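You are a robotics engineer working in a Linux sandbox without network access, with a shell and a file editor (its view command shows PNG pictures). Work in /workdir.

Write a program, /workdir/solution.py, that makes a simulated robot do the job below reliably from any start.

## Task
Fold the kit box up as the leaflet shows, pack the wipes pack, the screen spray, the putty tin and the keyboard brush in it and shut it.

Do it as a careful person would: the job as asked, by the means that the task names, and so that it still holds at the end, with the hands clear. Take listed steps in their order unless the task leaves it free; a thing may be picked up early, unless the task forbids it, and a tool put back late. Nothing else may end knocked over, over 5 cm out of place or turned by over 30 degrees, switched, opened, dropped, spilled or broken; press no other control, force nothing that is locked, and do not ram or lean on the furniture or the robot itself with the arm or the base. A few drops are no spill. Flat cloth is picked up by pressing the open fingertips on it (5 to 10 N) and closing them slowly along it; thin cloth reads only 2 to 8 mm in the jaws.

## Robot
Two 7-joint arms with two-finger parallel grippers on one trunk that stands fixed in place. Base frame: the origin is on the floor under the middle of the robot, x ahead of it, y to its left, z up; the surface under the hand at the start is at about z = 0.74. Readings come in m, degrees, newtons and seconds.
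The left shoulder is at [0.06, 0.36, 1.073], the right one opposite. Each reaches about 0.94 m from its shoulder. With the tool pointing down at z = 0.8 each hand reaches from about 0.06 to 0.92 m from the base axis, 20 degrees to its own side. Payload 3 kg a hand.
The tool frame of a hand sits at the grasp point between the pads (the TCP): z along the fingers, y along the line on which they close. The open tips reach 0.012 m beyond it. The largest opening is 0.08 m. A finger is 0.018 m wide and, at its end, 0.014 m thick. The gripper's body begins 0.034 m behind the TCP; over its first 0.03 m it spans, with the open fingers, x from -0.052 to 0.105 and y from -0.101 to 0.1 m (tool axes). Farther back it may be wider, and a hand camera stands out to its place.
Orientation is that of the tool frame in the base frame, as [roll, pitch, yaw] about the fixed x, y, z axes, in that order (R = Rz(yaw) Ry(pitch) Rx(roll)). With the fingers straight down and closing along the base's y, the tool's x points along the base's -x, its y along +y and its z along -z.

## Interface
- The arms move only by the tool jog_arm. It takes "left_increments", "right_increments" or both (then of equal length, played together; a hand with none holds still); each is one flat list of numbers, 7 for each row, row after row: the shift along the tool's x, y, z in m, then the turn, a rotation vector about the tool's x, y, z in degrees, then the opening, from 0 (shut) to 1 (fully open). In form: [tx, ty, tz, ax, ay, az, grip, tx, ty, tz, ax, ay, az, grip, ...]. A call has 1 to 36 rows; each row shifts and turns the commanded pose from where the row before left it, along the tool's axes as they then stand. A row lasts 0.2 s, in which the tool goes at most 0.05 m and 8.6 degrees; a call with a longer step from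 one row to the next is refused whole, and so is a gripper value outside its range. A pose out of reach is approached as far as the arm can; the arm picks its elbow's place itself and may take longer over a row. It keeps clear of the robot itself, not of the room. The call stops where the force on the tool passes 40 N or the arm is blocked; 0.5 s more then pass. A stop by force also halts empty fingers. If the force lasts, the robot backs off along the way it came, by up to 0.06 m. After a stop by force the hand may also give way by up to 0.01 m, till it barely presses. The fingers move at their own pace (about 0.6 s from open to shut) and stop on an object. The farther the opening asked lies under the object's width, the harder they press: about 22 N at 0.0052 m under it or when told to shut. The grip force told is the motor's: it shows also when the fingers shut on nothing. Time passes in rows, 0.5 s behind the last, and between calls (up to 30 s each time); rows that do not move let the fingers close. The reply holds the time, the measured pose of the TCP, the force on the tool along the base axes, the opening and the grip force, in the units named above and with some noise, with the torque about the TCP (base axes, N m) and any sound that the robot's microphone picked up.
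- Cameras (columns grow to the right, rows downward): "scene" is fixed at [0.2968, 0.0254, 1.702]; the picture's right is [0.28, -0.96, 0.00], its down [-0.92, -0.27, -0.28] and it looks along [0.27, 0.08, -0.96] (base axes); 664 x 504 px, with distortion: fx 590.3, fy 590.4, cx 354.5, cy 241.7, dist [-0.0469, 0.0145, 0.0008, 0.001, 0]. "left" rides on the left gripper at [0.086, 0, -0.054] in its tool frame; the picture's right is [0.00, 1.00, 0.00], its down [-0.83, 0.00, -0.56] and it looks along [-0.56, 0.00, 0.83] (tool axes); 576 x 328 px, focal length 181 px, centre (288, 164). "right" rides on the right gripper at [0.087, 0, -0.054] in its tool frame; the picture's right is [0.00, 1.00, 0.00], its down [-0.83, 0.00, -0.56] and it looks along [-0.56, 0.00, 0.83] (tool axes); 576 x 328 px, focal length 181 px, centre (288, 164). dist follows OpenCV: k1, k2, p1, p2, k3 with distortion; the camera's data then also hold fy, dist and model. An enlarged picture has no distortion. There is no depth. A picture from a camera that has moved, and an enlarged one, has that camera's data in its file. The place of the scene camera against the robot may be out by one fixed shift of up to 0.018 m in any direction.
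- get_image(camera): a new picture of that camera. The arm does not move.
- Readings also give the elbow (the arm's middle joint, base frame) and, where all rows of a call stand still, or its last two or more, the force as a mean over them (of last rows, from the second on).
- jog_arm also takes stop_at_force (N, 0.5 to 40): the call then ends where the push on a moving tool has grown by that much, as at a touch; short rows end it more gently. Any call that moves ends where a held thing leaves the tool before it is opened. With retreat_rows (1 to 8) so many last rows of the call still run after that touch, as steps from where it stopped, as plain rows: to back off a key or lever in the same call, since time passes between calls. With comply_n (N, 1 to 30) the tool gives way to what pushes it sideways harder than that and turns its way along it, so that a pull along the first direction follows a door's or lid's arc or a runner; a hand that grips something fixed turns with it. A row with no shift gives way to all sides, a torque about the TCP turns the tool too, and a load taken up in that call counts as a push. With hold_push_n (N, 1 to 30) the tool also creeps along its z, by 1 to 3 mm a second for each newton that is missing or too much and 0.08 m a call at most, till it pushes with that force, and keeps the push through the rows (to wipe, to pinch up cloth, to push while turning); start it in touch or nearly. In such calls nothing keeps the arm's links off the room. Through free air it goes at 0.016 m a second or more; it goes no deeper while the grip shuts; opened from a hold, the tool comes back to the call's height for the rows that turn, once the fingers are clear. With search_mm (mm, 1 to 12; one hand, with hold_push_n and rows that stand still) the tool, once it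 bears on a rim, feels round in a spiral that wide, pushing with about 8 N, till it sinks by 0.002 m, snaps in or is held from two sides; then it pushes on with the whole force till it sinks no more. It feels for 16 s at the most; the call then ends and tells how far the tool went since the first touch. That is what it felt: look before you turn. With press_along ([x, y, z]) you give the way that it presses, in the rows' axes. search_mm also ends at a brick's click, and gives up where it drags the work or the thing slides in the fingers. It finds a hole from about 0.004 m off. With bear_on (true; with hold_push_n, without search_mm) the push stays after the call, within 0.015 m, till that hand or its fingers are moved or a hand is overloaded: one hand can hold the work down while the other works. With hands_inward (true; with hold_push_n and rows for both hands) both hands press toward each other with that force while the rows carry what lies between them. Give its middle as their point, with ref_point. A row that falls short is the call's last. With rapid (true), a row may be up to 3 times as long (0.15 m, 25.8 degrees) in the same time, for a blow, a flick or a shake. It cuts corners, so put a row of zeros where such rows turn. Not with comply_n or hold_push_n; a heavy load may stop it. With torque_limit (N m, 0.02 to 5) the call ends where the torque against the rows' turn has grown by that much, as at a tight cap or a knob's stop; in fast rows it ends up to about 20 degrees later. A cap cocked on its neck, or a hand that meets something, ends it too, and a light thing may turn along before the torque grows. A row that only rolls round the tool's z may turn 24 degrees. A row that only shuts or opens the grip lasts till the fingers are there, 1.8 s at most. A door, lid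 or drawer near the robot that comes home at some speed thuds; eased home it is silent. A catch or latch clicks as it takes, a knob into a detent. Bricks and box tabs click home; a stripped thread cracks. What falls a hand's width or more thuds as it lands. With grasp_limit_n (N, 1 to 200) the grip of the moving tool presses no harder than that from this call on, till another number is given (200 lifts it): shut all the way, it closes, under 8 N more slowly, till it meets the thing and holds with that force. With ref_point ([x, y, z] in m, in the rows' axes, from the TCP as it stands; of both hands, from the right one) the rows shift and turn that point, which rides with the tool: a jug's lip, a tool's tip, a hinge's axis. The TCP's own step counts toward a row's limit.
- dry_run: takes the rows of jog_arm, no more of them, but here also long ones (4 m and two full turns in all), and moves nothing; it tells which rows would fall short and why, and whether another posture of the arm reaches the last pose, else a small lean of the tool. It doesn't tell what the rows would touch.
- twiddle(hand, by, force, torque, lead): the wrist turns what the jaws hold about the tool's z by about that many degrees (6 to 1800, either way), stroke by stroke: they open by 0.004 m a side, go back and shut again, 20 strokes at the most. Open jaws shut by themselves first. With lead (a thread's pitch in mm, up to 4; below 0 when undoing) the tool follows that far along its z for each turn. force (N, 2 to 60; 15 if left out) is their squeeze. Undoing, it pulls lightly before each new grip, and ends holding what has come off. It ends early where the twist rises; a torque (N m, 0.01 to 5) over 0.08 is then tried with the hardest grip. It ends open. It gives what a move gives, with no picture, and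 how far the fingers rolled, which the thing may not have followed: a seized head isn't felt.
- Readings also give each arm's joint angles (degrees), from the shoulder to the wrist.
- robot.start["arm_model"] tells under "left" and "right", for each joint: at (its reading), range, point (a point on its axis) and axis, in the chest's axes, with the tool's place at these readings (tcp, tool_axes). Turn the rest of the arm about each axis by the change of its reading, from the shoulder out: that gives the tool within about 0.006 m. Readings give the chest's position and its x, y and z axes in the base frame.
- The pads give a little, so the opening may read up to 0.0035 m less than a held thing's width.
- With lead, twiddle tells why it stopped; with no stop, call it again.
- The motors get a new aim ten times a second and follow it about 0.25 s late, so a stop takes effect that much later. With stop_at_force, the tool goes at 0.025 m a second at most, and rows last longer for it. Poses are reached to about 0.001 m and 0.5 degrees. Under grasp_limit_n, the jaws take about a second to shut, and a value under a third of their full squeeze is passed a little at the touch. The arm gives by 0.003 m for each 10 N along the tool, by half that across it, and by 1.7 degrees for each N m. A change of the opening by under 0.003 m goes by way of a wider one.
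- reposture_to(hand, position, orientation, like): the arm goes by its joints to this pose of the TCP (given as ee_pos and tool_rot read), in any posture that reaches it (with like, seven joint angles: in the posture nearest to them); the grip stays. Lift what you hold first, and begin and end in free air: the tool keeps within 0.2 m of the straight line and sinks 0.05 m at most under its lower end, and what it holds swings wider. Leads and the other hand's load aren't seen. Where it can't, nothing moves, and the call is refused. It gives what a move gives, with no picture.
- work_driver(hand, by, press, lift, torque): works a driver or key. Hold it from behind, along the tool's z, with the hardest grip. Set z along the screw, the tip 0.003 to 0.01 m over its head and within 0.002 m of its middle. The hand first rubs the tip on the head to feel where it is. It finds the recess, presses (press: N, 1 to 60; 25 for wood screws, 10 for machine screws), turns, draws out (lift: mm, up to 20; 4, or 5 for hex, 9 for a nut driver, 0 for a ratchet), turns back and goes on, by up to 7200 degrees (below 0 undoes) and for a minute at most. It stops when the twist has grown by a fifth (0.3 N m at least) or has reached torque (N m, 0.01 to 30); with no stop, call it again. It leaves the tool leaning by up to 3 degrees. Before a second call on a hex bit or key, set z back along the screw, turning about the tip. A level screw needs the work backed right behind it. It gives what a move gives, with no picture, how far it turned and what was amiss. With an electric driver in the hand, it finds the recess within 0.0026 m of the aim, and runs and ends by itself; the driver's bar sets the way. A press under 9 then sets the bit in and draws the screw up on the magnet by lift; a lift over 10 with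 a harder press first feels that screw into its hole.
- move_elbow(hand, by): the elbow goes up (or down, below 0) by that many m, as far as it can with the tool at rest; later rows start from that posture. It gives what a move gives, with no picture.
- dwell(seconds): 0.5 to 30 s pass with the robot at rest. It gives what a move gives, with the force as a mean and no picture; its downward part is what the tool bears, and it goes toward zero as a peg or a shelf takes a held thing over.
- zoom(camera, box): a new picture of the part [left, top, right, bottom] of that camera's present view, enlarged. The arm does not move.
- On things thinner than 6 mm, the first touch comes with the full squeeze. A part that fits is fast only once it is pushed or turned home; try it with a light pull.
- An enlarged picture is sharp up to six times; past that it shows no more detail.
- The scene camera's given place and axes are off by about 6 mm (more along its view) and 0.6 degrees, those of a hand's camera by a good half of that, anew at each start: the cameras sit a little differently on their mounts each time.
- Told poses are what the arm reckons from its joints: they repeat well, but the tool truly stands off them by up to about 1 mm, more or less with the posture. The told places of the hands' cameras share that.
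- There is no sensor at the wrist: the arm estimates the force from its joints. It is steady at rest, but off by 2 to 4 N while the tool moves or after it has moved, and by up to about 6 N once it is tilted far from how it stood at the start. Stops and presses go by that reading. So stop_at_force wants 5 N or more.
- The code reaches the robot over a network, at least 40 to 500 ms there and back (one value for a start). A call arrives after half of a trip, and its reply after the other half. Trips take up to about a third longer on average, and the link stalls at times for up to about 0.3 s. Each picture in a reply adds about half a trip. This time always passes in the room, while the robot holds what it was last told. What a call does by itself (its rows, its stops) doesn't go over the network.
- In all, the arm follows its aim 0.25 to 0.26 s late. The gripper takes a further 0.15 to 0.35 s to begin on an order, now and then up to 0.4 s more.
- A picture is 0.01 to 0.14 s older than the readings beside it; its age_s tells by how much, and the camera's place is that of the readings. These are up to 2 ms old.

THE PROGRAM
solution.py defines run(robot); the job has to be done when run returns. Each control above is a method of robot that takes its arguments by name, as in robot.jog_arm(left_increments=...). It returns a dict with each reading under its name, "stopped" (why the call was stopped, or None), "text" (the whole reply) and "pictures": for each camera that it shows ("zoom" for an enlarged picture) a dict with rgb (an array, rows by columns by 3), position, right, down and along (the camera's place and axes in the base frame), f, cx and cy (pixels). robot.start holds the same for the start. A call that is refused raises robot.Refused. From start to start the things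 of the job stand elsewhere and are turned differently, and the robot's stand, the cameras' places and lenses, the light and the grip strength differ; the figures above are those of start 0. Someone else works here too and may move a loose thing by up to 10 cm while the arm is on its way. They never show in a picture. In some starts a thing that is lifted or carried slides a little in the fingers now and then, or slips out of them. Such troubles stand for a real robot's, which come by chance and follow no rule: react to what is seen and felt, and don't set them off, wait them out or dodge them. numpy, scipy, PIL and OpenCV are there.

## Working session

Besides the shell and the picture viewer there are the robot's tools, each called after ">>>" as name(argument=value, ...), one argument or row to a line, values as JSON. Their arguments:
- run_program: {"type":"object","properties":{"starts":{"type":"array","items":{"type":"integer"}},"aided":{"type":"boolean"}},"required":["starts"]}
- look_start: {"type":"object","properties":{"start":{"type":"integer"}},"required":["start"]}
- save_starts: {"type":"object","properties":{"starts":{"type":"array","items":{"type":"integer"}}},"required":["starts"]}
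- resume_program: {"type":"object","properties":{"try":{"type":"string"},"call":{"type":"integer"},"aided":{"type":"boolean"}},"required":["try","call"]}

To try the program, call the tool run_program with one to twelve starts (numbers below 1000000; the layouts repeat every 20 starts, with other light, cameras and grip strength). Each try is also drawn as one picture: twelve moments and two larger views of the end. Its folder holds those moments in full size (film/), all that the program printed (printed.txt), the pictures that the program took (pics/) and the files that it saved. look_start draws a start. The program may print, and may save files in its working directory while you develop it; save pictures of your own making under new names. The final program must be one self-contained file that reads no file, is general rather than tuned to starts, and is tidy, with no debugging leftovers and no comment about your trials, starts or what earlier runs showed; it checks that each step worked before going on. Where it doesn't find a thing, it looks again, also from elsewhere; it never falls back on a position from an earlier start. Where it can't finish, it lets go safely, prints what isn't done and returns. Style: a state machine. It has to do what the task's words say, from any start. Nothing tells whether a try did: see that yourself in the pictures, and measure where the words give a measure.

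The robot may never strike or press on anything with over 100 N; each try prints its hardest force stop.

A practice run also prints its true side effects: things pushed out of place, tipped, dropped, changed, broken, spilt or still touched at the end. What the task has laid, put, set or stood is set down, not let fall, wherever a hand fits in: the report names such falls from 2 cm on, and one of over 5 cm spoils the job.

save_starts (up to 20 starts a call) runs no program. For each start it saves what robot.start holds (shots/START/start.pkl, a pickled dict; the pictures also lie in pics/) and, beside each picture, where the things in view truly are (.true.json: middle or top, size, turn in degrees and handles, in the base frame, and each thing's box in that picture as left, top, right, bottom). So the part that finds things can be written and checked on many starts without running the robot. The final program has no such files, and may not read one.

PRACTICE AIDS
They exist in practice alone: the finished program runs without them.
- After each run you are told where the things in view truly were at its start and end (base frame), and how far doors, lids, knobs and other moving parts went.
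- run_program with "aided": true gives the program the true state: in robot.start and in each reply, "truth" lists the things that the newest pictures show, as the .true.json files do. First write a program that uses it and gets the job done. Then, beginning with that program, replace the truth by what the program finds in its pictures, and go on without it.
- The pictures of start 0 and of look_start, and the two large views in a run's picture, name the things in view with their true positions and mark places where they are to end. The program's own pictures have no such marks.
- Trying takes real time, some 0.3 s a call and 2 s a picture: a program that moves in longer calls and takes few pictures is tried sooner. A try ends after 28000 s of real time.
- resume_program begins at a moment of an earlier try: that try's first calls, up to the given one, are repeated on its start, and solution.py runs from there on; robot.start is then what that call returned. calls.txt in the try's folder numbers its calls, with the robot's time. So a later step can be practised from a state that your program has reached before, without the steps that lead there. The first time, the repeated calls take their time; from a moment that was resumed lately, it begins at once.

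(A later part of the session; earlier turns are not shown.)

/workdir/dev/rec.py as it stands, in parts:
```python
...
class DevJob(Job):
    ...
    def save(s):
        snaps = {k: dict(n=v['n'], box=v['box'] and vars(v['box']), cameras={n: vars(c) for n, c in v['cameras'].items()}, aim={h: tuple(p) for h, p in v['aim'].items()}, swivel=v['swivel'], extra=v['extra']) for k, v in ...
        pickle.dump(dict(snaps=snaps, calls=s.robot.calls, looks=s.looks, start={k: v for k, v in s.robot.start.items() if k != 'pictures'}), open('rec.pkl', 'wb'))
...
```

```bash
cd /workdir && cat dev/e33.py; cat dev/e34.py; ls -d runs/05[0-6]*; grep -l "" runs/05[2-6]*/printed.txt | tail -3 | while read f; do echo $f; cut -c1-250 $f | tail -32; done
```

```text
def run(robot):
    b = resumed(robot)
    b.zoom_at(b.P(0, 200, 0), 0.15); b.box()
    b.go(left=shift(b, 'left', (0, 0, 120)), right=shift(b, 'right', (0, 0, 120)))
    posture(b, 'left', at(b, (0, 330, 200), TRV(1)), 50); posture(b, 'right', at(b, (0, 0, 200), TRV(-1)), 45)
    b.go(right=[at(b, (0, 150, 100), TRV(-1), w=60), at(b, (0, 150, 5), TRV(-1))], left=[at(b, (0, 320, 100), TRV(1), w=80)], settle=1)
    press(b, 'right', 32); b.box()
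    for sg, top in ((1, 170), (-1, 100)):
        R = Ry(sg * 5) @ Rx(-22) @ TRV(1)
        def f(th, pre):
            x, z = edge(74.5, 38.2, th, 5, pre, 4)
            return at(b, (sg * x, 255, z), R, (0, sg * 40, 12), 80)
        b.go(left=[at(b, (sg * 125, 255, 60), R, (0, sg * 40, 12), 80), f(14, -10)], settle=1)
        b.go(left=[f(t, p) for t, p in ((14, 4), (18, 6), (22, 6), (30, 6), (45, 6), (60, 6), (75, 5), (90, 3), (100, 2), (110, 4), (130, 3), (150, 3), (170, 4)) if t <= top], step=0.008, settle=4)
        b.go(left=[f(t, p) for t, p in ((150, 0), (120, -2), (100, -4), (85, -6), (60, -6), (40, -6)) if top - 100 < t < top] + [at(b, (sg * 110, 255, 60), R, (0, sg * 40, 12), 80)], step=0.015, settle=1); b.log('rel'); b.box()
    R = Rx(-15) @ TRV(1)
    def f(th, pre):
        y, z = edge(291, 40, th, 15, pre)
        return at(b, (0, y, z), R, TOE, 40)
    b.go(left=[at(b, (0, 340, 60), R, TOE, 40), f(18, -5)], settle=1)
    b.go(left=[f(18, 2), f(25, 3), f(35, 3), f(45, 3), f(60, 3), f(75, 3), f(90, 3), f(110, 3), f(130, 3), f(150, 2), f(170, 4)], step=0.008, settle=15)
    b.go(left=[f(150, 0), f(120, -2), f(100, -4), f(80, -6), at(b, (0, 310, 70), R, TOE, 40)], step=0.015, settle=1)
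    b.go(right=[shift(b, 'right', (0, 0, 10)), shift(b, 'right', (0, 0, 90))], step=0.02, settle=1); b.log('free')
    b.zoom_at(b.P(0, 110, 20), 0.08); b.box()
    RH = Rx(33) @ TRV(-1); TL = Rx(-15) @ TRV(1)
    b.go(right=[at(b, (0, -60, 100), TRV(-1), w=80), at(b, (0, -86, 70), RH), at(b, (0, -86, 55), RH)], left=[at(b, (0, 290, 100), TL, w=0)], settle=1)
    press(b, 'right', 22); b.box()
    for sg in (-1, 1):
        def ear(ph, extra=0, z=25):
            c, s = cs(ph); off = 17 * abs(c) + 8.6 * abs(s) + 1.5 + extra
            return at(b, (sg * (78.8 - 36 * s + off * c), 80.7 + 36 * c + off * s, z), TL)
        b.go(left=[ear(70, 10, 90), ear(70, 10)])
        b.go(left=[ear(p) for p in (80, 100, 120, 135, 150, 162, 170)], step=0.015, settle=2)
        b.go(left=[ear(p) for p in (150, 120, 100, 80)] + [ear(75, 10, 90)], step=0.02)
    b.go(right=[shift(b, 'right', (0, 0, 10)), shift(b, 'right', (0, -10, 60)), at(b, (0, -330, 200), TRV(-1))], left=[shift(b, 'left', (0, 0, 10))] * 2 + [at(b, (0, 0, 110), DOWN, w=30)])
    b.box()
    b.go(left=[at(b, (0, -81, 80), DOWN), at(b, (0, -81, 26), DOWN), (None, None, 0)], settle=3); b.log('pinch')
    p0, R0 = b.cmd['left']; c = b.P(0, 84, 1.5); ax = b.Rb @ np.array([-1., 0, 0])
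    f = lambda a, e=0: (c + rot(ax, a) @ (p0 - c), rot(ax, a - e) @ R0)
    b.go(left=[f(t, -2) for t in range(10, 91, 10)], step=0.04, settle=15)
    b.go(left=[f(t) for t in range(80, -1, -10)], step=0.04, settle=1)
    b.go(left=[(None, None, 0.4)] * 3 + [shift(b, 'left', (0, 0, 80))], settle=1); b.log('free')
    b.zoom_at(b.P(0, 110, 40), 0.07); b.box()
    b.go(left=[at(b, (0, -40, 230), DOWN), at(b, (0, 320, 230), TRV(1), w=80)])
    b.go(right=[at(b, (0, -100, 100), RH, w=80), at(b, (0, -86, 70), RH), at(b, (0, -86, 55), RH)], settle=1)
    press(b, 'right', 28); b.zoom_at(b.P(0, 110, 80), 0.1); clog(b, 'stand'); b.box()
    def V(C, B, s, xb, lam, beta=21.7):
        c, sn = cs(C + B); u = np.array([0, c, sn]); y, z = pt(C, B, s, 1.5 - 80 * cs(beta)[1])
        return at(b, (xb, y, z), rot(u, beta) @ Rx(-lam) @ TRV(1), (-8.6, -40, 12), 80)
    b.go(left=[V(30, 0, 190, -118, 42), V(30, 0, 147, -118, 42)], settle=1); clog(b, 'under')
    b.go(left=[V(44, 1, 147, -118, 42), V(58, 2, 145, -118, 45), V(72, 4, 140, -118, 50), V(85, 6, 135, -118, 56), V(87, 6, 100, -118, 56)], step=0.03, settle=1); clog(b, '93'); swivels(b)
    b.go(left=[V(88, 6, 100, -95, 56)], step=0.01, settle=1); clog(b, 'x95')
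    b.go(left=[V(88, 8, 100, -75, 56)], step=0.01, settle=1); clog(b, 'x75')
    for B in (25, 40, 50, 60):
        b.go(left=[V(90, B, 100, -75, 62 - B)], step=0.01, settle=1); clog(b, f'B{B}')
    b.zoom_at(b.P(0, 20, 60), 0.12); robot.get_image(camera='right')

def run(robot):
    b = resumed(robot)
    b.zoom_at(b.P(0, 40, 80), 0.1); b.box()
    def V(C, B, s, xb, lam, beta=21.7):
        c, sn = cs(C + B); u = np.array([0, c, sn]); y, z = pt(C, B, s, 1.5 - 80 * cs(beta)[1])
        return at(b, (xb, y, z), rot(u, beta) @ Rx(-lam) @ TRV(1), (-8.6, -40, 12), 80)
    b.go(left=[V(90, 15, 100, -118, 60), V(90, 30, 100, -118, 60)], step=0.02, settle=1); clog(b, 'B30')
    b.go(left=[V(90, 30, 100, -95, 60)], step=0.01, settle=1); clog(b, 'x95')
    b.go(left=[V(90, 30, 100, -70, 60)], step=0.01, settle=1); clog(b, 'x75')
    if b.now['kit box left lid wing']['now'] < 85: return
    for B in (45, 55, 65):
        b.go(left=[V(90, B, 100, -70, 90 - B)], step=0.01, settle=1, stop_at_force=12); clog(b, f'B{B}')
    def f(y, z, lam): return at(b, (0, y, z), Rx(-lam) @ TRV(1), TOE, 80)
    on = lambda C, B, s, lam: f(*pt(C, B, s), lam)
    b.go(left=[V(90, 65, 100, -85, 25, 12), V(90, 65, 100, -85, 25, 0)], step=0.01, settle=1); clog(b, 'level')
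    b.go(left=[V(90, B, 100, -85, 15, 0) for B in (70, 75, 80, 85)], step=0.005, settle=1); clog(b, '85')
    b.go(left=[V(90, 90, 100, -85, 15, 0)], step=0.005, settle=1); clog(b, '90')
    b.go(left=[shift(b, 'left', (0, 0, 10))], step=0.004, settle=1); clog(b, 'up10')
    b.go(left=[shift(b, 'left', (0, 30, 100))], step=0.02, settle=1); clog(b, 'up')
    b.go(right=[shift(b, 'right', (0, -3, 8)), shift(b, 'right', (0, -60, 80))], step=0.02)
    b.take(robot.dwell(seconds=30)); b.zoom_at(b.P(0, 0, 40), 0.12); clog(b, '30s')
runs/050_start1
runs/051_start1
runs/052_start1
runs/053_start1
runs/054_start1
runs/055_start1
runs/056_start1
runs/054_start1/printed.txt
   posture left [-49.9  44.9  80.8 120.3 -51.4  63.  -39.1] [-49.4, 42.5, 79.6, 120.4, -49.4, 61.5, -40.2] 5.4 None
pressed z=-8.7 t=13 | L [95.4 -0.9 13.5] F[-10.1   5.   26.2] w80 | R [  -0.4 -330.1  232.3] F[-0.5  0.5  0.8] w80 |  box[0. 0. 1.] yaw-6 tilt0
[13.8 31.6  4. ]
shut t=15 | L [94.9 -1.4 13.7] F[ 0.5  1.7 22.8] w73 | R [  -0.1 -330.2  232.2] F[-0.3  0.6  1.1] w80 |  box[ 3.1 -0.7  1. ] yaw-6 tilt0
[14.8 31.7 -4. ] 9.9
20 t=17 | L [86.8 -2.7 19.8] F[-1.9 -1.3  7.7] w38 | R [   0.  -330.3  232.1] F[0.3 0.4 1.1] w80 |  box[16.2 -1.3  1. ] yaw-5 tilt0
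45 t=18 | L [78.4 -0.8 22.7] F[ 0.5 -0.9 -2.6] w0 | R [   0.4 -330.1  232. ] F[ 1.   0.7 -0.5] w80 |  box[26.4 -2.3  1. ] yaw-4 tilt0
rel t=21 | L [93.7 -0.9 82.4] F[-0.8 -0.8  0.3] w80 | R [   0.3 -329.9  232.1] F[ 0.2  0.1 -0.5] w80 |  box[23.3 -1.6  1. ] yaw-4 tilt0
pressed z=-7.8 t=28 | L [-95.4  -1.   13.7] F[-6.3  6.8 30. ] w79 | R [ -35.2 -327.5  232.4] F[0.6 0.  0.4] w80 |  box[0. 0. 1.] yaw-4 tilt0
[ 7.7 18.6  9. ]
   ! ['stopped in row 3 (left hand): the force on the tool passed its limit at 40 N (the readings are from after the stop); the commanded pose is now the measured one']
shut t=30 | L [-92.7  -2.   13.8] F[-1.6 -0.4  3.7] w64 | R [ -34.7 -327.5  232.1] F[-0.2 -0.1  0.4] w80 | ls=0 box[ 4.1 -0.7  1. ] yaw-4 tilt0
[-9.   0.4  7. ] 0.1
20 t=31 | L [-83.   -0.1  20.2] F[ 4.3 -3.   7.2] w40 | R [ -34.8 -327.6  232.2] F[ 0.1 -0.3  1.2] w80 | ls=0 box[-4.  -0.3  1. ] yaw-5 tilt0
45 t=33 | L [-77.6   1.   23.4] F[ 0.9 -1.6  1.7] w1 | R [ -34.7 -327.7  232.1] F[ 0.1 -1.   0.2] w80 | ls=0 box[-18.   -0.3   1. ] yaw-6 tilt0
rel t=35 | L [-94.3   1.1  81.3] F[ 0.3 -1.9 -1. ] w80 | R [ -34.7 -327.4  232.1] F[ 0.4  0.2 -0.1] w80 | ls=0 box[-13.    0.1   1. ] yaw-5 tilt0
runs/055_start1/printed.txt
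pressed t=9 | L [94.8 -1.3 13.5] F[-2.   1.6 12.7] w78 | R [   0.2 -330.2  232.1] F[0.2 0.1 0.3] w80 |  box[1.  0.1 1. ] yaw-6 tilt0
shut t=10 | L [94.3 -1.  14.2] F[ 5.3 -0.1 12. ] w45 | R [   0.3 -330.3  232. ] F[ 0.2 -0.1  0.7] w80 | rs=1 box[-11.3   1.8   1. ] yaw-7 tilt0
[ 13.4  44.6 -17. ] 7.5
g0 t=12 | L [92.2 -2.3 14.8] F[-4.1  1.8 16.5] w0 | R [   0.1 -330.2  232.2] F[-0.6 -0.1  1. ] w80 | rbe=1 rfe=1 box[-13.2   1.6   1. ] yaw-7 tilt0
      [  1.6  23.3 -13. ] 14.9
rel t=14 | L [94.4 -0.8 82.3] F[ 0.1 -0.2 -0.4] w80 | R [   0.4 -330.2  232. ] F[-0.8 -0.6  1.2] w80 | rbe=1 rfe=1 box[-15.2   1.4   1. ] yaw-7 tilt0
   ! ['stopped in row 10 (left hand): the force on the tool passed its limit at 40 N (the readings are from after the stop); the commanded pose is now the measured one']
pressed t=17 | L [-94.6  -1.3  14.1] F[-0.4 -0.   4.7] w77 | R [  21.6 -331.4  231.9] F[ 1.  -0.2  0.5] w80 | rfe=1 box[0. 0. 1.] yaw-7 tilt0
   ! ['stopped in row 3 (left hand): the force on the tool passed its limit at 40 N (the readings are from after the stop); the commanded pose is now the measured one']
shut t=18 | L [-90.2  -1.6  14.7] F[-0.8 -0.1  2. ] w37 | R [  21.4 -331.4  231.9] F[ 1.   0.1 -0.8] w80 |  box[20.1  0.5  1. ] yaw-7 tilt0
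[10.8  2.3  2. ] 0.3
   ! ['stopped in row 2 (left hand): the force on the tool passed its limit at 40 N (the readings are from after the stop); the commanded pose is now the measured one']
g0 t=20 | L [-88.7  -1.5  15.9] F[ 0.9 -2.7  2.4] w23 | R [  21.5 -331.1  231.9] F[ 0.7 -0.3 -0.5] w80 | lbe=1 lfe=1 box[20.1  0.5  2. ] yaw-7 tilt0
      [13.6 20.8 -5. ] 1.6
rel t=22 | L [-96.6   0.1  80.4] F[ 1.1 -0.6 -0.5] w80 | R [  21.4 -331.2  231.9] F[ 0.3 -0.6  0.4] w80 | lbe=1 lfe=1 box[13.1 -0.4  2. ] yaw-7 tilt0
runs/056_start1/printed.txt
pressed -10.8 t=15 | L [93.6 -1.1 13.5] F[-5.9  3.9 27.2] w77 | R [  -0.4 -330.1  232.3] F[0.2 0.3 0.8] w80 |  box[0. 0. 1.] yaw-6 tilt0
      [28.1 77.4 -9. ]
shut t=22 | L [94.6 -2.2 13.6] F[-0.7  2.6 25.2] w72 | R [  -0.3 -330.2  232.2] F[0.6 0.4 0.3] w80 |  box[ 3.1 -0.7  1. ] yaw-6 tilt0
      [ 7.2 75.2 -5. ] 13.1
g0.5 t=23 | L [94.3 -2.3 14.2] F[ 2.5  0.5 23.5] w72 | R [  -0.2 -330.3  232.1] F[0.4 0.6 0.4] w80 | rs=2 box[ 3.1 -0.7  1. ] yaw-6 tilt0
      [ 13.2 103.9  -6. ] 13.0
g2 t=25 | L [94.1 -2.3 15.3] F[ 5.   0.  22.9] w71 | R [  -0.2 -330.3  232.1] F[1.  0.5 0.4] w80 | rs=4 box[ 3.1 -0.7  1. ] yaw-6 tilt0
      [  4.3 103.   -7. ] 12.2
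g4 t=26 | L [93.4 -2.  17. ] F[ 6.5  0.1 21.5] w71 | R [  -0.2 -330.3  232.1] F[1.1 0.  0.5] w80 | rs=7 box[ 3.1 -0.7  1. ] yaw-6 tilt0
      [  2.  105.8  -9. ] 12.5
g8 t=28 | L [87.9 -3.3 18. ] F[-9.1  2.9 27.1] w44 | R [  -0.3 -330.2  232.2] F[ 1.9 -0.3  0.3] w80 |  box[12.2 -1.7  1. ] yaw-6 tilt0
      [ -0.6 120.6  -5. ] 1.4
rel t=30 | L [94.3 -1.2 82.2] F[-0.5  0.2 -0.6] w80 | R [   0.1 -330.3  231.9] F[ 1.5 -0.   0.3] w80 |  box[15.2 -1.4  1. ] yaw-5 tilt0
pressed -8.1 t=37 | L [-93.4  -1.2  13.6] F[-7.   4.4 28.7] w75 | R [ -21.1 -328.2  232.4] F[ 1.2 -0.6  0.3] w80 |  box[0. 0. 1.] yaw-5 tilt0
      [ 13.3 -25.9  10. ]
   ! ['stopped in row 1 (left hand): the force on the tool passed its limit at 40 N (the readings are from after the stop); the commanded pose is now the measured one']
shut t=39 | L [-91.8  -1.4  14. ] F[ 0.  -0.3  2.4] w66 | R [ -20.6 -328.1  232. ] F[ 1.5 -0.2  0.5] w80 | lbe=1 lfe=0 ls=1 box[11.  1.  1.] yaw-4 tilt0
      [-8.4  4.3 -3. ] 0.0
   ! ['stopped in row 2 (left hand): the force on the tool passed its limit at 40 N (the readings are from after the stop); the commanded pose is now the measured one']
g0.5 t=40 | L [-91.5  -1.9  15.3] F[ 1.2 -2.1  2.5] w31 | R [ -20.6 -328.2  232.1] F[ 1.  -1.1  0.4] w80 | lbe=1 lfe=1 box[21.3 -2.2  2. ] yaw-5 tilt0
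      [10.4  6.9  5. ] 0.2
rel t=42 | L [-95.4  -0.4  81.1] F[-0.5 -1.2 -0.1] w80 | R [ -20.7 -328.3  232. ] F[ 0.7 -0.9  1.2] w80 | lbe=1 lfe=1 box[21.2 -1.2  1. ] yaw-5 tilt0
```

```bash
cd /workdir && for f in $(grep -l "stand\|30s" runs/0[45]*/printed.txt | tail -3); do echo $f; cut -c1-235 $f | sed 's/  */ /g' | tail -22; done
```

```text
runs/050_start1/printed.txt
 C=102 front t=507 | L [ 0.5 -52.3 66.7] F[ 0. -0.3 0.7] w71 | R [ -0.4 -152.1 133. ] F[ 1.1 0.4 -0.4] w80 | bw=90 fw=89 iw=94 llw=95 ls=89 l=88 flap=100 rlw=93 rs=89 wt=85 box[ -1.2 -55.4 1. ] yaw-11 tilt0
 C=102 pressed t=514 | L [ 0.9 -52.7 60.8] F[-4.2 0.9 25.5] w70 | R [ -0.8 -152.1 133.3] F[ 0.6 0.7 -0.3] w80 | bw=91 fw=89 iw=94 llw=95 ls=90 l=92 flap=101 rlw=93 rs=90 wt=85 box[ -1.1 -56.4 1. ] yaw-11 tilt0
 C=102 held t=637 | L [ 2.8 -53.2 60.7] F[-0.6 -1.9 23.8] w70 | R [ -0.7 -152.1 133.2] F[ 1. 0. -0.5] w80 | bw=90 fw=89 iw=94 llw=95 ls=90 l=92 flap=104 rlw=91 rs=90 wt=85 box[ 0.9 -56.2 1. ] yaw-11 tilt0
 C=101 up12 t=640 | L [ 0.6 -51.9 61.3] F[ 1.4 -2. 3.3] w71 | R [ -0.4 -152.2 133. ] F[ 0.8 0.1 -0.2] w80 | bw=90 fw=89 iw=94 llw=95 ls=90 l=93 flap=102 rlw=91 rs=90 wt=85 box[ -1.2 -55.4 1. ] yaw-11 tilt0
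 C=101 up32 t=641 | L [ 0.6 -51.8 80.6] F[ 0.1 -0.7 1.3] w70 | R [ -0.4 -152.1 133. ] F[ 1. -0.2 -0.3] w80 | bw=86 iw=94 llw=95 ls=90 l=83 flap=100 rbe=90 rlw=91 rs=90 wt=85 box[ -1.9 -58.5 1. ] yaw-10 tilt0
 C=81 up t=645 | L [ 0.9 148. 210.4] F[-0.4 -3.2 -0.6] w70 | R [ -0.4 -152. 133. ] F[ 0.2 0.2 -0.7] w80 | fw=89 iw=94 llw=95 ls=90 l=58 flap=100 rbe=89 rlw=91 rs=90 wt=85 box[ -1.9 -58.5 1. ] yaw-10 tilt0
 C=81 30s t=676 | L [ 1.1 147.7 210.3] F[-0.2 -2. -1.3] w70 | R [ -0.4 -152.1 133. ] F[-0.1 0.3 -0.8] w80 | fw=89 iw=94 llw=95 ls=90 l=58 flap=100 rbe=89 rlw=91 rs=90 wt=85 box[ -1.9 -58.5 1. ] yaw-10 tilt0
runs/051_start1/printed.txt
 posture left [-78.5 49.1 85.9 124.2 -55.9 65.6 -59.4] [-78.4, 46.8, 85.1, 124.5, -54.0, 63.8, -60.6] 321.9 None
 posture right [-18.2 48.3 69.5 102.2 -49.6 66.7 -16.6] [-16.9, 46.0, 67.2, 102.3, -47.1, 65.2, -17.9] 324.8 None
rel t=347 | L [ 70.8 259.1 73.8] F[-0.1 0.5 1.1] w80 | R [ -1. 150.8 14.7] F[-5.8 -5.1 30.5] w60 | iw=93 lbe=77 llw=15 ls=89 flap=18 rbe=80 rlw=93 rs=89 box[1.9 1.2 2. ] yaw-5 tilt0
rel t=356 | L [-71.5 259.3 74.2] F[ 0.6 -1. -1. ] w80 | R [ 4.6 148.8 14.7] F[ 3.1 -0.9 28.7] w60 | iw=93 lbe=77 llw=44 ls=89 flap=18 rbe=80 rlw=93 rs=89 box[ 0.1 -1. 2. ] yaw-7 tilt0
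free t=371 | L [ 0.2 321.7 78.7] F[ 1.3 -0.9 0. ] w40 | R [ -5.9 147.2 87.4] F[ 0.9 -0.5 1. ] w60 | lbe=77 llw=44 ls=89 flap=99 rbe=80 rlw=93 rs=89 wt=86 box[-0.9 -1.1 2. ] yaw-6 tilt0
pinch t=405 | L [ 0.6 -80.7 37.5] F[-0.2 -1.2 1.3] w9 | R [ -0.8 -330.5 210.6] F[-0.2 1.3 0.3] w80 | fw=90 iw=94 lbe=88 lfe=90 ls=89 rbe=89 rfe=90 rs=89 wt=86 box[0. 0. 2.] yaw-6 tilt0
free t=420 | L [ 0.4 -80.4 116.7] F[ 0.8 -0.4 0.7] w32 | R [ -0.9 -330.4 210.6] F[ 1. -0.8 0.1] w80 | bw=34 fw=89 iw=94 lbe=87 lfe=90 ls=89 rbe=88 rfe=90 rs=89 wt=85 box[-1.1 0.9 1. ] yaw-6 tilt0
stand t=433 | L [ -0.1 319.2 241.8] F[ 0.2 -1.5 1.3] w80 | R [ -0.7 -92.7 60.1] F[-1.5 -1.5 25.4] w80 | fw=90 iw=94 lbe=87 lfe=90 ls=89 flap=98 rbe=88 rfe=90 rs=89 wt=85 box[0. 0. 1.] yaw-6 tilt0
 C=34 under t=437 | L [-83.1 261.7 114.4] F[ 1.3 -1.6 0. ] w80 | R [ -0.9 -92.3 60.3] F[-2.8 -2.8 25.6] w80 | fw=90 iw=94 lfe=90 llw=44 ls=89 l=-1 flap=98 rfe=90 rs=89 wt=85 box[0. 0. 1.] yaw-6 tilt0
 C=87 93 t=440 | L [-86.4 82.1 148.3] F[ 2.4 -0.3 1.8] w80 | R [ -0.8 -92.2 60.1] F[-2.6 -2.1 24.4] w80 | fw=90 iw=94 lfe=90 llw=44 ls=89 l=6 flap=98 rfe=90 rs=89 wt=85 box[0. 0. 1.] yaw-6 tilt0
 swivel [6, 52] [-18.4, 9.8, 37.5, 145.9, 103.7, 39.7, -152.1] [-38.4, 63.8, 56.6, 123.9, -64.1, 16.2, -25.6]
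 C=88 x95 t=442 | L [-64. 79.6 148.4] F[-1.7 -1.3 -0.1] w80 | R [ -0.7 -92.3 60. ] F[-2. -1.9 24. ] w80 | fw=90 iw=94 lbe=89 lfe=90 llw=54 ls=89 l=6 flap=98 rfe=90 wt=85 box[1. 0.1 2. ] yaw-6 tilt0
 C=90 x75 t=444 | L [-43.9 76.2 147.2] F[-1.8 0.5 1.2] w80 | R [ 0.2 -92.5 58.3] F[ 1.3 -2.3 17.7] w80 | fw=90 iw=94 lbe=90 lfe=90 llw=60 ls=89 l=16 flap=98 rfe=90 wt=85 box[4.8 2.5 3. ] yaw-8 tilt1
 C=90 B25 t=445 | L [-43.2 44.1 139.3] F[-2.4 0.9 -0.8] w80 | R [ 0.5 -93.4 58. ] F[ 0.1 -3.2 16.2] w80 | fw=90 iw=94 lbe=90 lfe=90 llw=56 ls=89 l=37 flap=98 rfe=90 wt=85 box[7.5 4.8 6. ] yaw-10 tilt3
 C=91 B40 t=447 | L [-45.6 25.9 129. ] F[-8.9 10.2 10.7] w80 | R [ 1.7 -93.9 57.7] F[ 3. -6.5 15.6] w80 | fw=90 iw=94 lbe=100 lfe=90 llw=51 ls=89 l=47 flap=98 rfe=90 wt=85 box[6.8 2.7 4. ] yaw-9 tilt2
 ! ['stopped in row 3 (left hand): the force on the tool passed its limit at 40 N (the readings are from after the stop); the commanded pose is now the measured one']
 C=92 B50 t=449 | L [-44.3 18.7 124.6] F[0.1 1. 0. ] w80 | R [ 4.8 -96.4 58.3] F[ 1.6 -2.7 2.4] w80 | fw=90 iw=102 lbe=105 lfe=90 llw=41 ls=89 l=51 flap=98 rfe=90 wt=77 box[11.1 -0.8 2. ] yaw-8 tilt0
 C=93 B60 t=451 | L [-44. 1.1 99.5] F[-4.1 3.8 4.1] w80 | R [ 5.4 -97.1 58.6] F[ 2.9 -1.9 2.9] w79 | fw=90 iw=106 lbe=120 lfe=90 llw=5 ls=88 l=76 flap=98 rfe=90 wt=73 box[16.3 -2.3 1. ] yaw-8 tilt0
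runs/053_start1/printed.txt
 C=91 B30 t=440 | L [-84.9 36.7 129.1] F[2.1 0.9 1.4] w80 | R [ -1.9 -91.6 59.9] F[-2.5 -1.5 24. ] w80 | bw=90 fw=90 iw=94 lbe=90 llw=44 ls=89 l=29 flap=98 rs=89 wt=85 box[0. 0. 2.] yaw-6 tilt0
 C=90 x95 t=442 | L [-62.9 36.4 129.6] F[-1.3 -1. -0.7] w80 | R [ -1.5 -91.8 59.8] F[-1.6 -1.6 23.9] w80 | bw=90 fw=90 iw=94 lbe=90 llw=55 ls=89 l=29 flap=98 rs=89 wt=85 box[-0.1 1. 2. ] yaw-6 tilt0
 C=90 x75 t=443 | L [-38.9 36.4 128.9] F[-4.2 -0.8 0.4] w80 | R [ -1. -91.9 59.3] F[ 1.1 -1.6 22.3] w80 | bw=90 fw=90 iw=94 lbe=90 llw=92 ls=89 l=30 flap=98 rlw=93 wt=85 box[2.9 1.3 2. ] yaw-7 tilt0
 C=90 B45 t=445 | L [-38.4 17.8 114.2] F[-2.9 2.5 1. ] w80 | R [ -0.9 -92.1 59.2] F[ 0.4 -2.8 22.3] w80 | bw=90 fw=90 iw=94 lbe=90 llw=93 ls=89 l=45 flap=98 rlw=93 wt=85 box[2.9 1.3 3. ] yaw-7 tilt1
 C=90 B55 t=447 | L [-38.6 8.3 101.9] F[-3.7 0.1 -0.2] w80 | R [ -0.8 -92. 59.1] F[ 1.2 -3.1 21.4] w80 | bw=90 fw=90 iw=94 lbe=90 llw=93 ls=89 l=55 flap=98 rlw=93 wt=85 box[3.9 1.4 2. ] yaw-7 tilt1
 C=90 B65 t=449 | L [-38.4 0.4 88.1] F[-4. 1.1 0.4] w80 | R [ -0.7 -92. 59.1] F[ 1.5 -2.3 20.7] w80 | bw=90 fw=90 iw=94 lbe=90 llw=93 ls=89 l=64 flap=98 rlw=93 wt=85 box[3.9 1.4 2. ] yaw-7 tilt0
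 C=90 level t=452 | L [-44.3 6.6 102.4] F[-0. -0.9 1.1] w80 | R [ -0.6 -91.9 59. ] F[ 1.3 -1.9 21. ] w80 | bw=90 fw=90 iw=94 lbe=90 llw=87 ls=89 l=65 flap=98 rlw=93 wt=85 box[3.9 1.4 2. ] yaw-7 tilt0
 C=90 85 t=454 | L [-44.3 -4.4 71.1] F[1.1 0.7 3.4] w80 | R [ -0.6 -91.9 59. ] F[ 1.4 -1.7 20.8] w80 | bw=90 fw=90 iw=94 lbe=90 llw=88 ls=89 l=86 flap=98 rlw=93 wt=85 box[3.9 1.4 1. ] yaw-7 tilt0
 C=90 90 t=456 | L [-44.3 -4.8 63. ] F[ 0.7 -0.7 4.7] w80 | R [ -0.6 -91.8 59. ] F[ 1.6 -1.4 20.7] w80 | bw=90 fw=90 iw=94 lbe=90 llw=88 ls=89 l=91 flap=98 rlw=93 wt=85 box[3.9 1.4 1. ] yaw-7 tilt0
 C=90 up10 t=457 | L [-44.5 -4.8 72. ] F[ 1.1 -1.4 -0.2] w80 | R [ -0.6 -91.8 59. ] F[ 1.2 -1.8 20.5] w80 | bw=90 fw=90 iw=94 lbe=90 llw=88 ls=89 l=91 flap=98 rlw=93 wt=85 box[3.9 1.4 1. ] yaw-7 tilt0
 C=90 up t=460 | L [-45.1 25.3 171.8] F[ 0.9 -1.5 -0.3] w80 | R [ -0.7 -91.9 59. ] F[ 0.3 -2.1 20.8] w80 | fw=90 iw=94 lbe=90 llw=88 ls=89 l=91 flap=98 rlw=93 rs=89 wt=85 box[3.8 2.4 1. ] yaw-7 tilt0
 C=90 30s t=493 | L [-44.7 25.2 171.5] F[-0.2 -1. -0.3] w80 | R [ -2.6 -150.2 130.1] F[-0.3 -0.1 -0.8] w80 | bw=90 fw=89 iw=94 lbe=90 llw=88 ls=89 l=91 flap=98 rfe=90 wt=85 box[3. 0.3 1. ] yaw-8 tilt0
```

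```bash
cd /workdir && cat dev/mock.py; cat dev/mockjob.py; cat tmp/lay.py
```

```text
"""Kinematic mock: python3 dev/mock.py [starts] [-v]"""
import glob, sys, json
exec(''.join(open(f).read() for f in sorted(glob.glob('/workdir/src/*.py'))) + open('/workdir/dev/rec.py').read().split('class Rec')[0])
sys.path.insert(0, '/workdir/tmp'); from lay import LAY
POSES = pickle.load(open('/workdir/tmp/truth.pkl', 'rb'))['poses']
TABLES = pickle.load(open('/workdir/tmp/tables.pkl', 'rb')) if os.path.exists('/workdir/tmp/tables.pkl') else {}
def jac(ch, q):
    tool, pts, ax = ch.forward(q)
    return tool, np.array([np.r_[np.cross(a, tool.p - p) / 1000, a] for p, a in zip(pts, ax)]).T
def ik(ch, q, pose):
    for _ in range(6):
        tool, J = jac(ch, q); e = np.r_[(pose.p - tool.p) / 1000, np.radians(to_rotvec(pose.R @ tool.R.T))]
        if np.abs(e).max() < 2e-4: break
        q = q + np.degrees(J.T @ np.linalg.solve(J @ J.T + 1e-5 * np.eye(6), e))
    return q
class Mock:
    class Refused(Exception): pass
    def __init__(s, i):
        s.start = pickle.load(open(f'/workdir/shots/{i}/start.pkl', 'rb')); s.ch = {h: Chain(h, s.start) for h in HANDS}
        s.q = {h: np.array(s.start[h + '_joint angles']) for h in HANDS}; s.p = {h: s.ch[h].forward(s.q[h])[0] for h in HANDS}; s.w = dict.fromkeys(HANDS, 80.); s.reset(); s.n = 0
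    def reset(s): s.worst = {}
    def note(s, k, v, *info):
        if k not in s.worst or v < s.worst[k][0]: s.worst[k] = (v, s.n, *info)
    def watch(s):
        parts = []
        for h in HANDS:
            q = s.q[h]; lo, hi = s.ch[h].limits; m = np.minimum(q - lo, hi - q); m[3] = min(m[3], q[3] - 25); k = int(m.argmin()); s.note('lim', m[k], f'{h[0]}{k + 1}')
            s.note('q2', abs(q[1]), h[0]); s.note('q6', abs(q[5]), h[0])
            P = s.ch[h].parts(q, s.p[h], s.w[h]); parts += P
            s.note('low', min(min(a[2], b[2]) - r for a, b, r in P[:8]) - TABLE, h[0])
            s.note('col', np.hypot(*(P[2][1] - P[0][0])[:2]), h[0])
            s.note('trunk', min(min(a[0], b[0]) - r for a, b, r in P[3:]), h[0])
        s.note('gap', *gap_of(parts))
    def reply(s):
        r = dict(stopped=None, text='', t=0)
        for h in HANDS:
            r.update({h + '_ee_pos': s.p[h].p / 1000, h + '_tool_rot': Rotation.from_matrix(s.p[h].R).as_euler('xyz', degrees=True), h + '_ft_force': [0, 0, 0], h + '_width': s.w[h] / 1000, h + '_joint angles': list(s.q[h])})
        return r
    def jog_arm(s, **k):
        s.n += 1; inc = {h: np.array(k[h + '_increments']).reshape(-1, 7) for h in HANDS if h + '_increments' in k}
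        for i in range(len(next(iter(inc.values())))):
            for h, rows in inc.items():
                r = rows[i]; p = s.p[h]; assert np.linalg.norm(r[:3]) <= 0.0501 and np.linalg.norm(r[3:6]) <= 8.61, r
                s.p[h] = Pose(p.p + p.R @ r[:3] * 1000, p.R @ from_rotvec(r[3:6])); s.w[h] = r[6] * 80; s.q[h] = ik(s.ch[h], s.q[h], s.p[h])
            if any(np.abs(rows[i, :6]).max() > 0 for rows in inc.values()): s.watch()
        return s.reply()
    def dwell(s, **k): s.n += 1; return s.reply()
    def reposture_to(s, hand, position, orientation, like):
        s.n += 1; goal = Pose(np.array(position) * 1000, Rotation.from_euler('xyz', orientation, degrees=True).as_matrix()); a, b = s.q[hand], ik(s.ch[hand], np.array(like), goal); p0 = s.p[hand].p
        for t in np.linspace(0, 1, 9)[1:]:
            s.q[hand] = a + t * (b - a); s.p[hand] = s.ch[hand].forward(s.q[hand])[0]; keep = {k: s.worst.get(k, (99, 0)) for k in ('q2', 'q6')}; s.watch(); s.worst.update(keep)
            s.note('swing', -np.linalg.norm(s.p[hand].p - p0 - t * (goal.p - p0)), hand[0]); s.note('dip', s.p[hand].p[2] - TABLE, hand[0])
        s.p[hand] = goal; return s.reply()
    def move_elbow(s, hand, by):
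        s.n += 1; ch = s.ch[hand]; q = s.q[hand]; z = lambda q: ch.forward(q)[1][3][2]; goal = z(q) + by * 1000
        for _ in range(120):
            n = np.linalg.svd(jac(ch, q)[1])[2][-1]; n = n * np.sign(z(q + 0.1 * n) - z(q)) * np.sign(goal - z(q))
            q2 = ik(ch, q + 2 * n, s.p[hand])
            if abs(z(q) - goal) < 4 or (np.minimum(q2 - ch.limits[0], ch.limits[1] - q2) < 1).any(): break
            q = q2
        s.q[hand] = q; return s.reply()
exec(open('/workdir/dev/mockjob.py').read())
def one(i):
    r = Mock(i); j = MockJob(r); j.i = i; state = 'survey'; out = f'{i:2d}'
    while state != 'done':
        r.reset(); now = state; n0 = r.n
        try: state = getattr(j, state)()
        except Trouble as t: out += f' {now} TROUBLE {t}'; break
        w = r.worst; bad = [f"{k}{w[k][0]:.0f}@{w[k][1] - n0}{''.join(x[:2] for x in w[k][2:])}" for k, lim in LIMITS.items() if k in w and (w[k][0] < lim or '-v' in sys.argv)]
        if bad: out += f" |{short(now.replace('_', ' '))}: " + ' '.join(bad)
    return out + getattr(j, 'notes', '')
LIMITS = dict(swing=-60, dip=100, col=203, lim=10, q2=5, q6=5, gap=25, low=15, trunk=110)
if __name__ == '__main__':
    from multiprocessing import Pool
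    starts = [int(a) for a in sys.argv[1:] if a.isdigit()] or range(20)
    for o in Pool(2).map(one, starts): print(o)
class MockJob(Job):
    def __init__(s, r):
        super().__init__(r); s.arms.press = lambda h, *a, **k: s.arms.move({h: [s.arms.shifted(h, (a[2] * 8 if len(a) > 2 else -2 * Z))]}) or True
    def survey(s):
        x, y, yaw = POSES[s.i]; s.box = Box(x, y, wrap(yaw, 180), -1 if s.i == 12 else 1); arms = s.arms
        s.lid_hand, s.front_hand = HANDS[::s.box.hand]
        for h, p in s.watching().items(): arms.swing(h, p[0])
        s.robot.reset(); arms.move(s.watching(ALONG, ALONG, 0)); return 'start_side_walls'
    def look(s, *a, **k): return 0
import json, glob, pickle, numpy as np, os, re
LAY = []
for s in range(20):
    T = {}
    for f in glob.glob(f'/workdir/shots/{s}/pics/*.true.json'):
        for t in json.load(open(f))['things']: T[t['name']] = t
    LAY.append(T)
if __name__ == '__main__':
    print([t for T in LAY for n, t in T.items() if 'leaflet' in n][:2])
    print(sorted({n for T in LAY for n in T if 'kit box' not in n}))
    for s, T in enumerate(LAY):
        L = T.get('box leaflet'); o = f'{s} ' + (f"{L['centre']} {L['yaw']} t{L.get('tilt')}" if L else '-')
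        for n in ('wipes pack', 'screen spray', 'putty tin', 'keyboard brush'):
            if n in T:
                t = T[n]; o += f" | {n.split()[1][:2] if n[0] != 'w' else 'wi'} {t['centre'][0] * 1000:.0f},{t['centre'][1] * 1000:.0f},{t['yaw']:.0f}"
                if L:
                    a = np.radians(L['yaw']); d = (np.array(t['centre']) - L['centre'])[:2] * 1000; o += f" d{abs(d @ (-np.sin(a), np.cos(a))):.0f}"
        print(o)
```

```bash
cd /workdir && python3 - <<'E'
from PIL import Image
import glob
ims=[Image.open(glob.glob(f'shots/{k}/pics/*scene.png')[0]).convert('RGB').resize((498,378)) for k in (0,5,6,10,12,17)]
W=Image.new('RGB',(498*3,378*2))
for i,m in enumerate(ims): W.paste(m,((i%3)*498,(i//3)*378))
W.save('tmp/a.png')
E
python3 tmp/lay.py | tail -20 | cut -c1-170
```

```text
0 - | wi 713,143,-73 | sp 709,276,-50 | ti 733,-43,69 | br 739,50,-169
1 - | wi 794,116,81 | sp 781,290,24 | ti 743,-104,-140 | br 803,-6,-148
2 - | wi 736,197,42 | sp 747,323,133 | ti 744,-18,27 | br 758,65,-41
3 - | wi 614,31,116 | sp 608,134,-77 | ti 513,-254,88 | br 638,-227,-102
4 - | wi 774,111,108 | sp 630,227,-128 | ti 828,-188,-162 | br 752,-40,124
5 - | wi 655,117,100 | sp 666,242,-11 | ti 603,-117,-88 | br 681,-43,9
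6 - | wi 673,162,-25 | sp 684,266,-118 | ti 668,-69,-42 | br 586,46,2
7 - | wi 726,-31,154 | sp 737,122,179 | ti 727,-116,95 | br 732,-187,143
8 - | wi 660,134,96 | sp 610,242,168 | ti 660,-122,-165 | br 652,4,-122
9 - | wi 768,-113,76 | sp 656,221,176 | ti 758,-241,-95 | br 799,189,-65
10 [0.788, 0.071, 0.873] -93.0 t0 | wi 592,93,-163 d197 | sp 487,263,-12 d311 | ti 623,-226,-169 d149 | br 614,19,170 d171
11 - | wi 704,112,78 | sp 809,251,80 | ti 741,-87,48 | br 762,20,140
12 - | wi 649,96,-141 | sp 734,301,-113 | ti 682,-79,-61 | br 639,-175,162
13 - | wi 734,11,-109 | sp 721,133,156 | ti 684,-306,141 | br 746,-214,121
14 - | wi 723,116,-92 | sp 613,313,-12 | ti 714,-45,1 | br 724,31,-1
15 - | wi 729,30,-102 | sp 626,234,144 | ti 761,-228,-134 | br 789,-95,40
16 - | wi 663,161,-61 | sp 718,340,-12 | ti 688,-120,-137 | br 727,9,-146
17 - | wi 717,173,-102 | sp 767,58,-106 | ti 742,-188,74 | br 698,-86,112
18 - | wi 732,-48,-117 | sp 716,177,2 | ti 653,-125,5 | br 658,69,-92
19 - | wi 694,60,177 | sp 660,167,-56 | ti 693,-278,128 | br 682,-92,72
```

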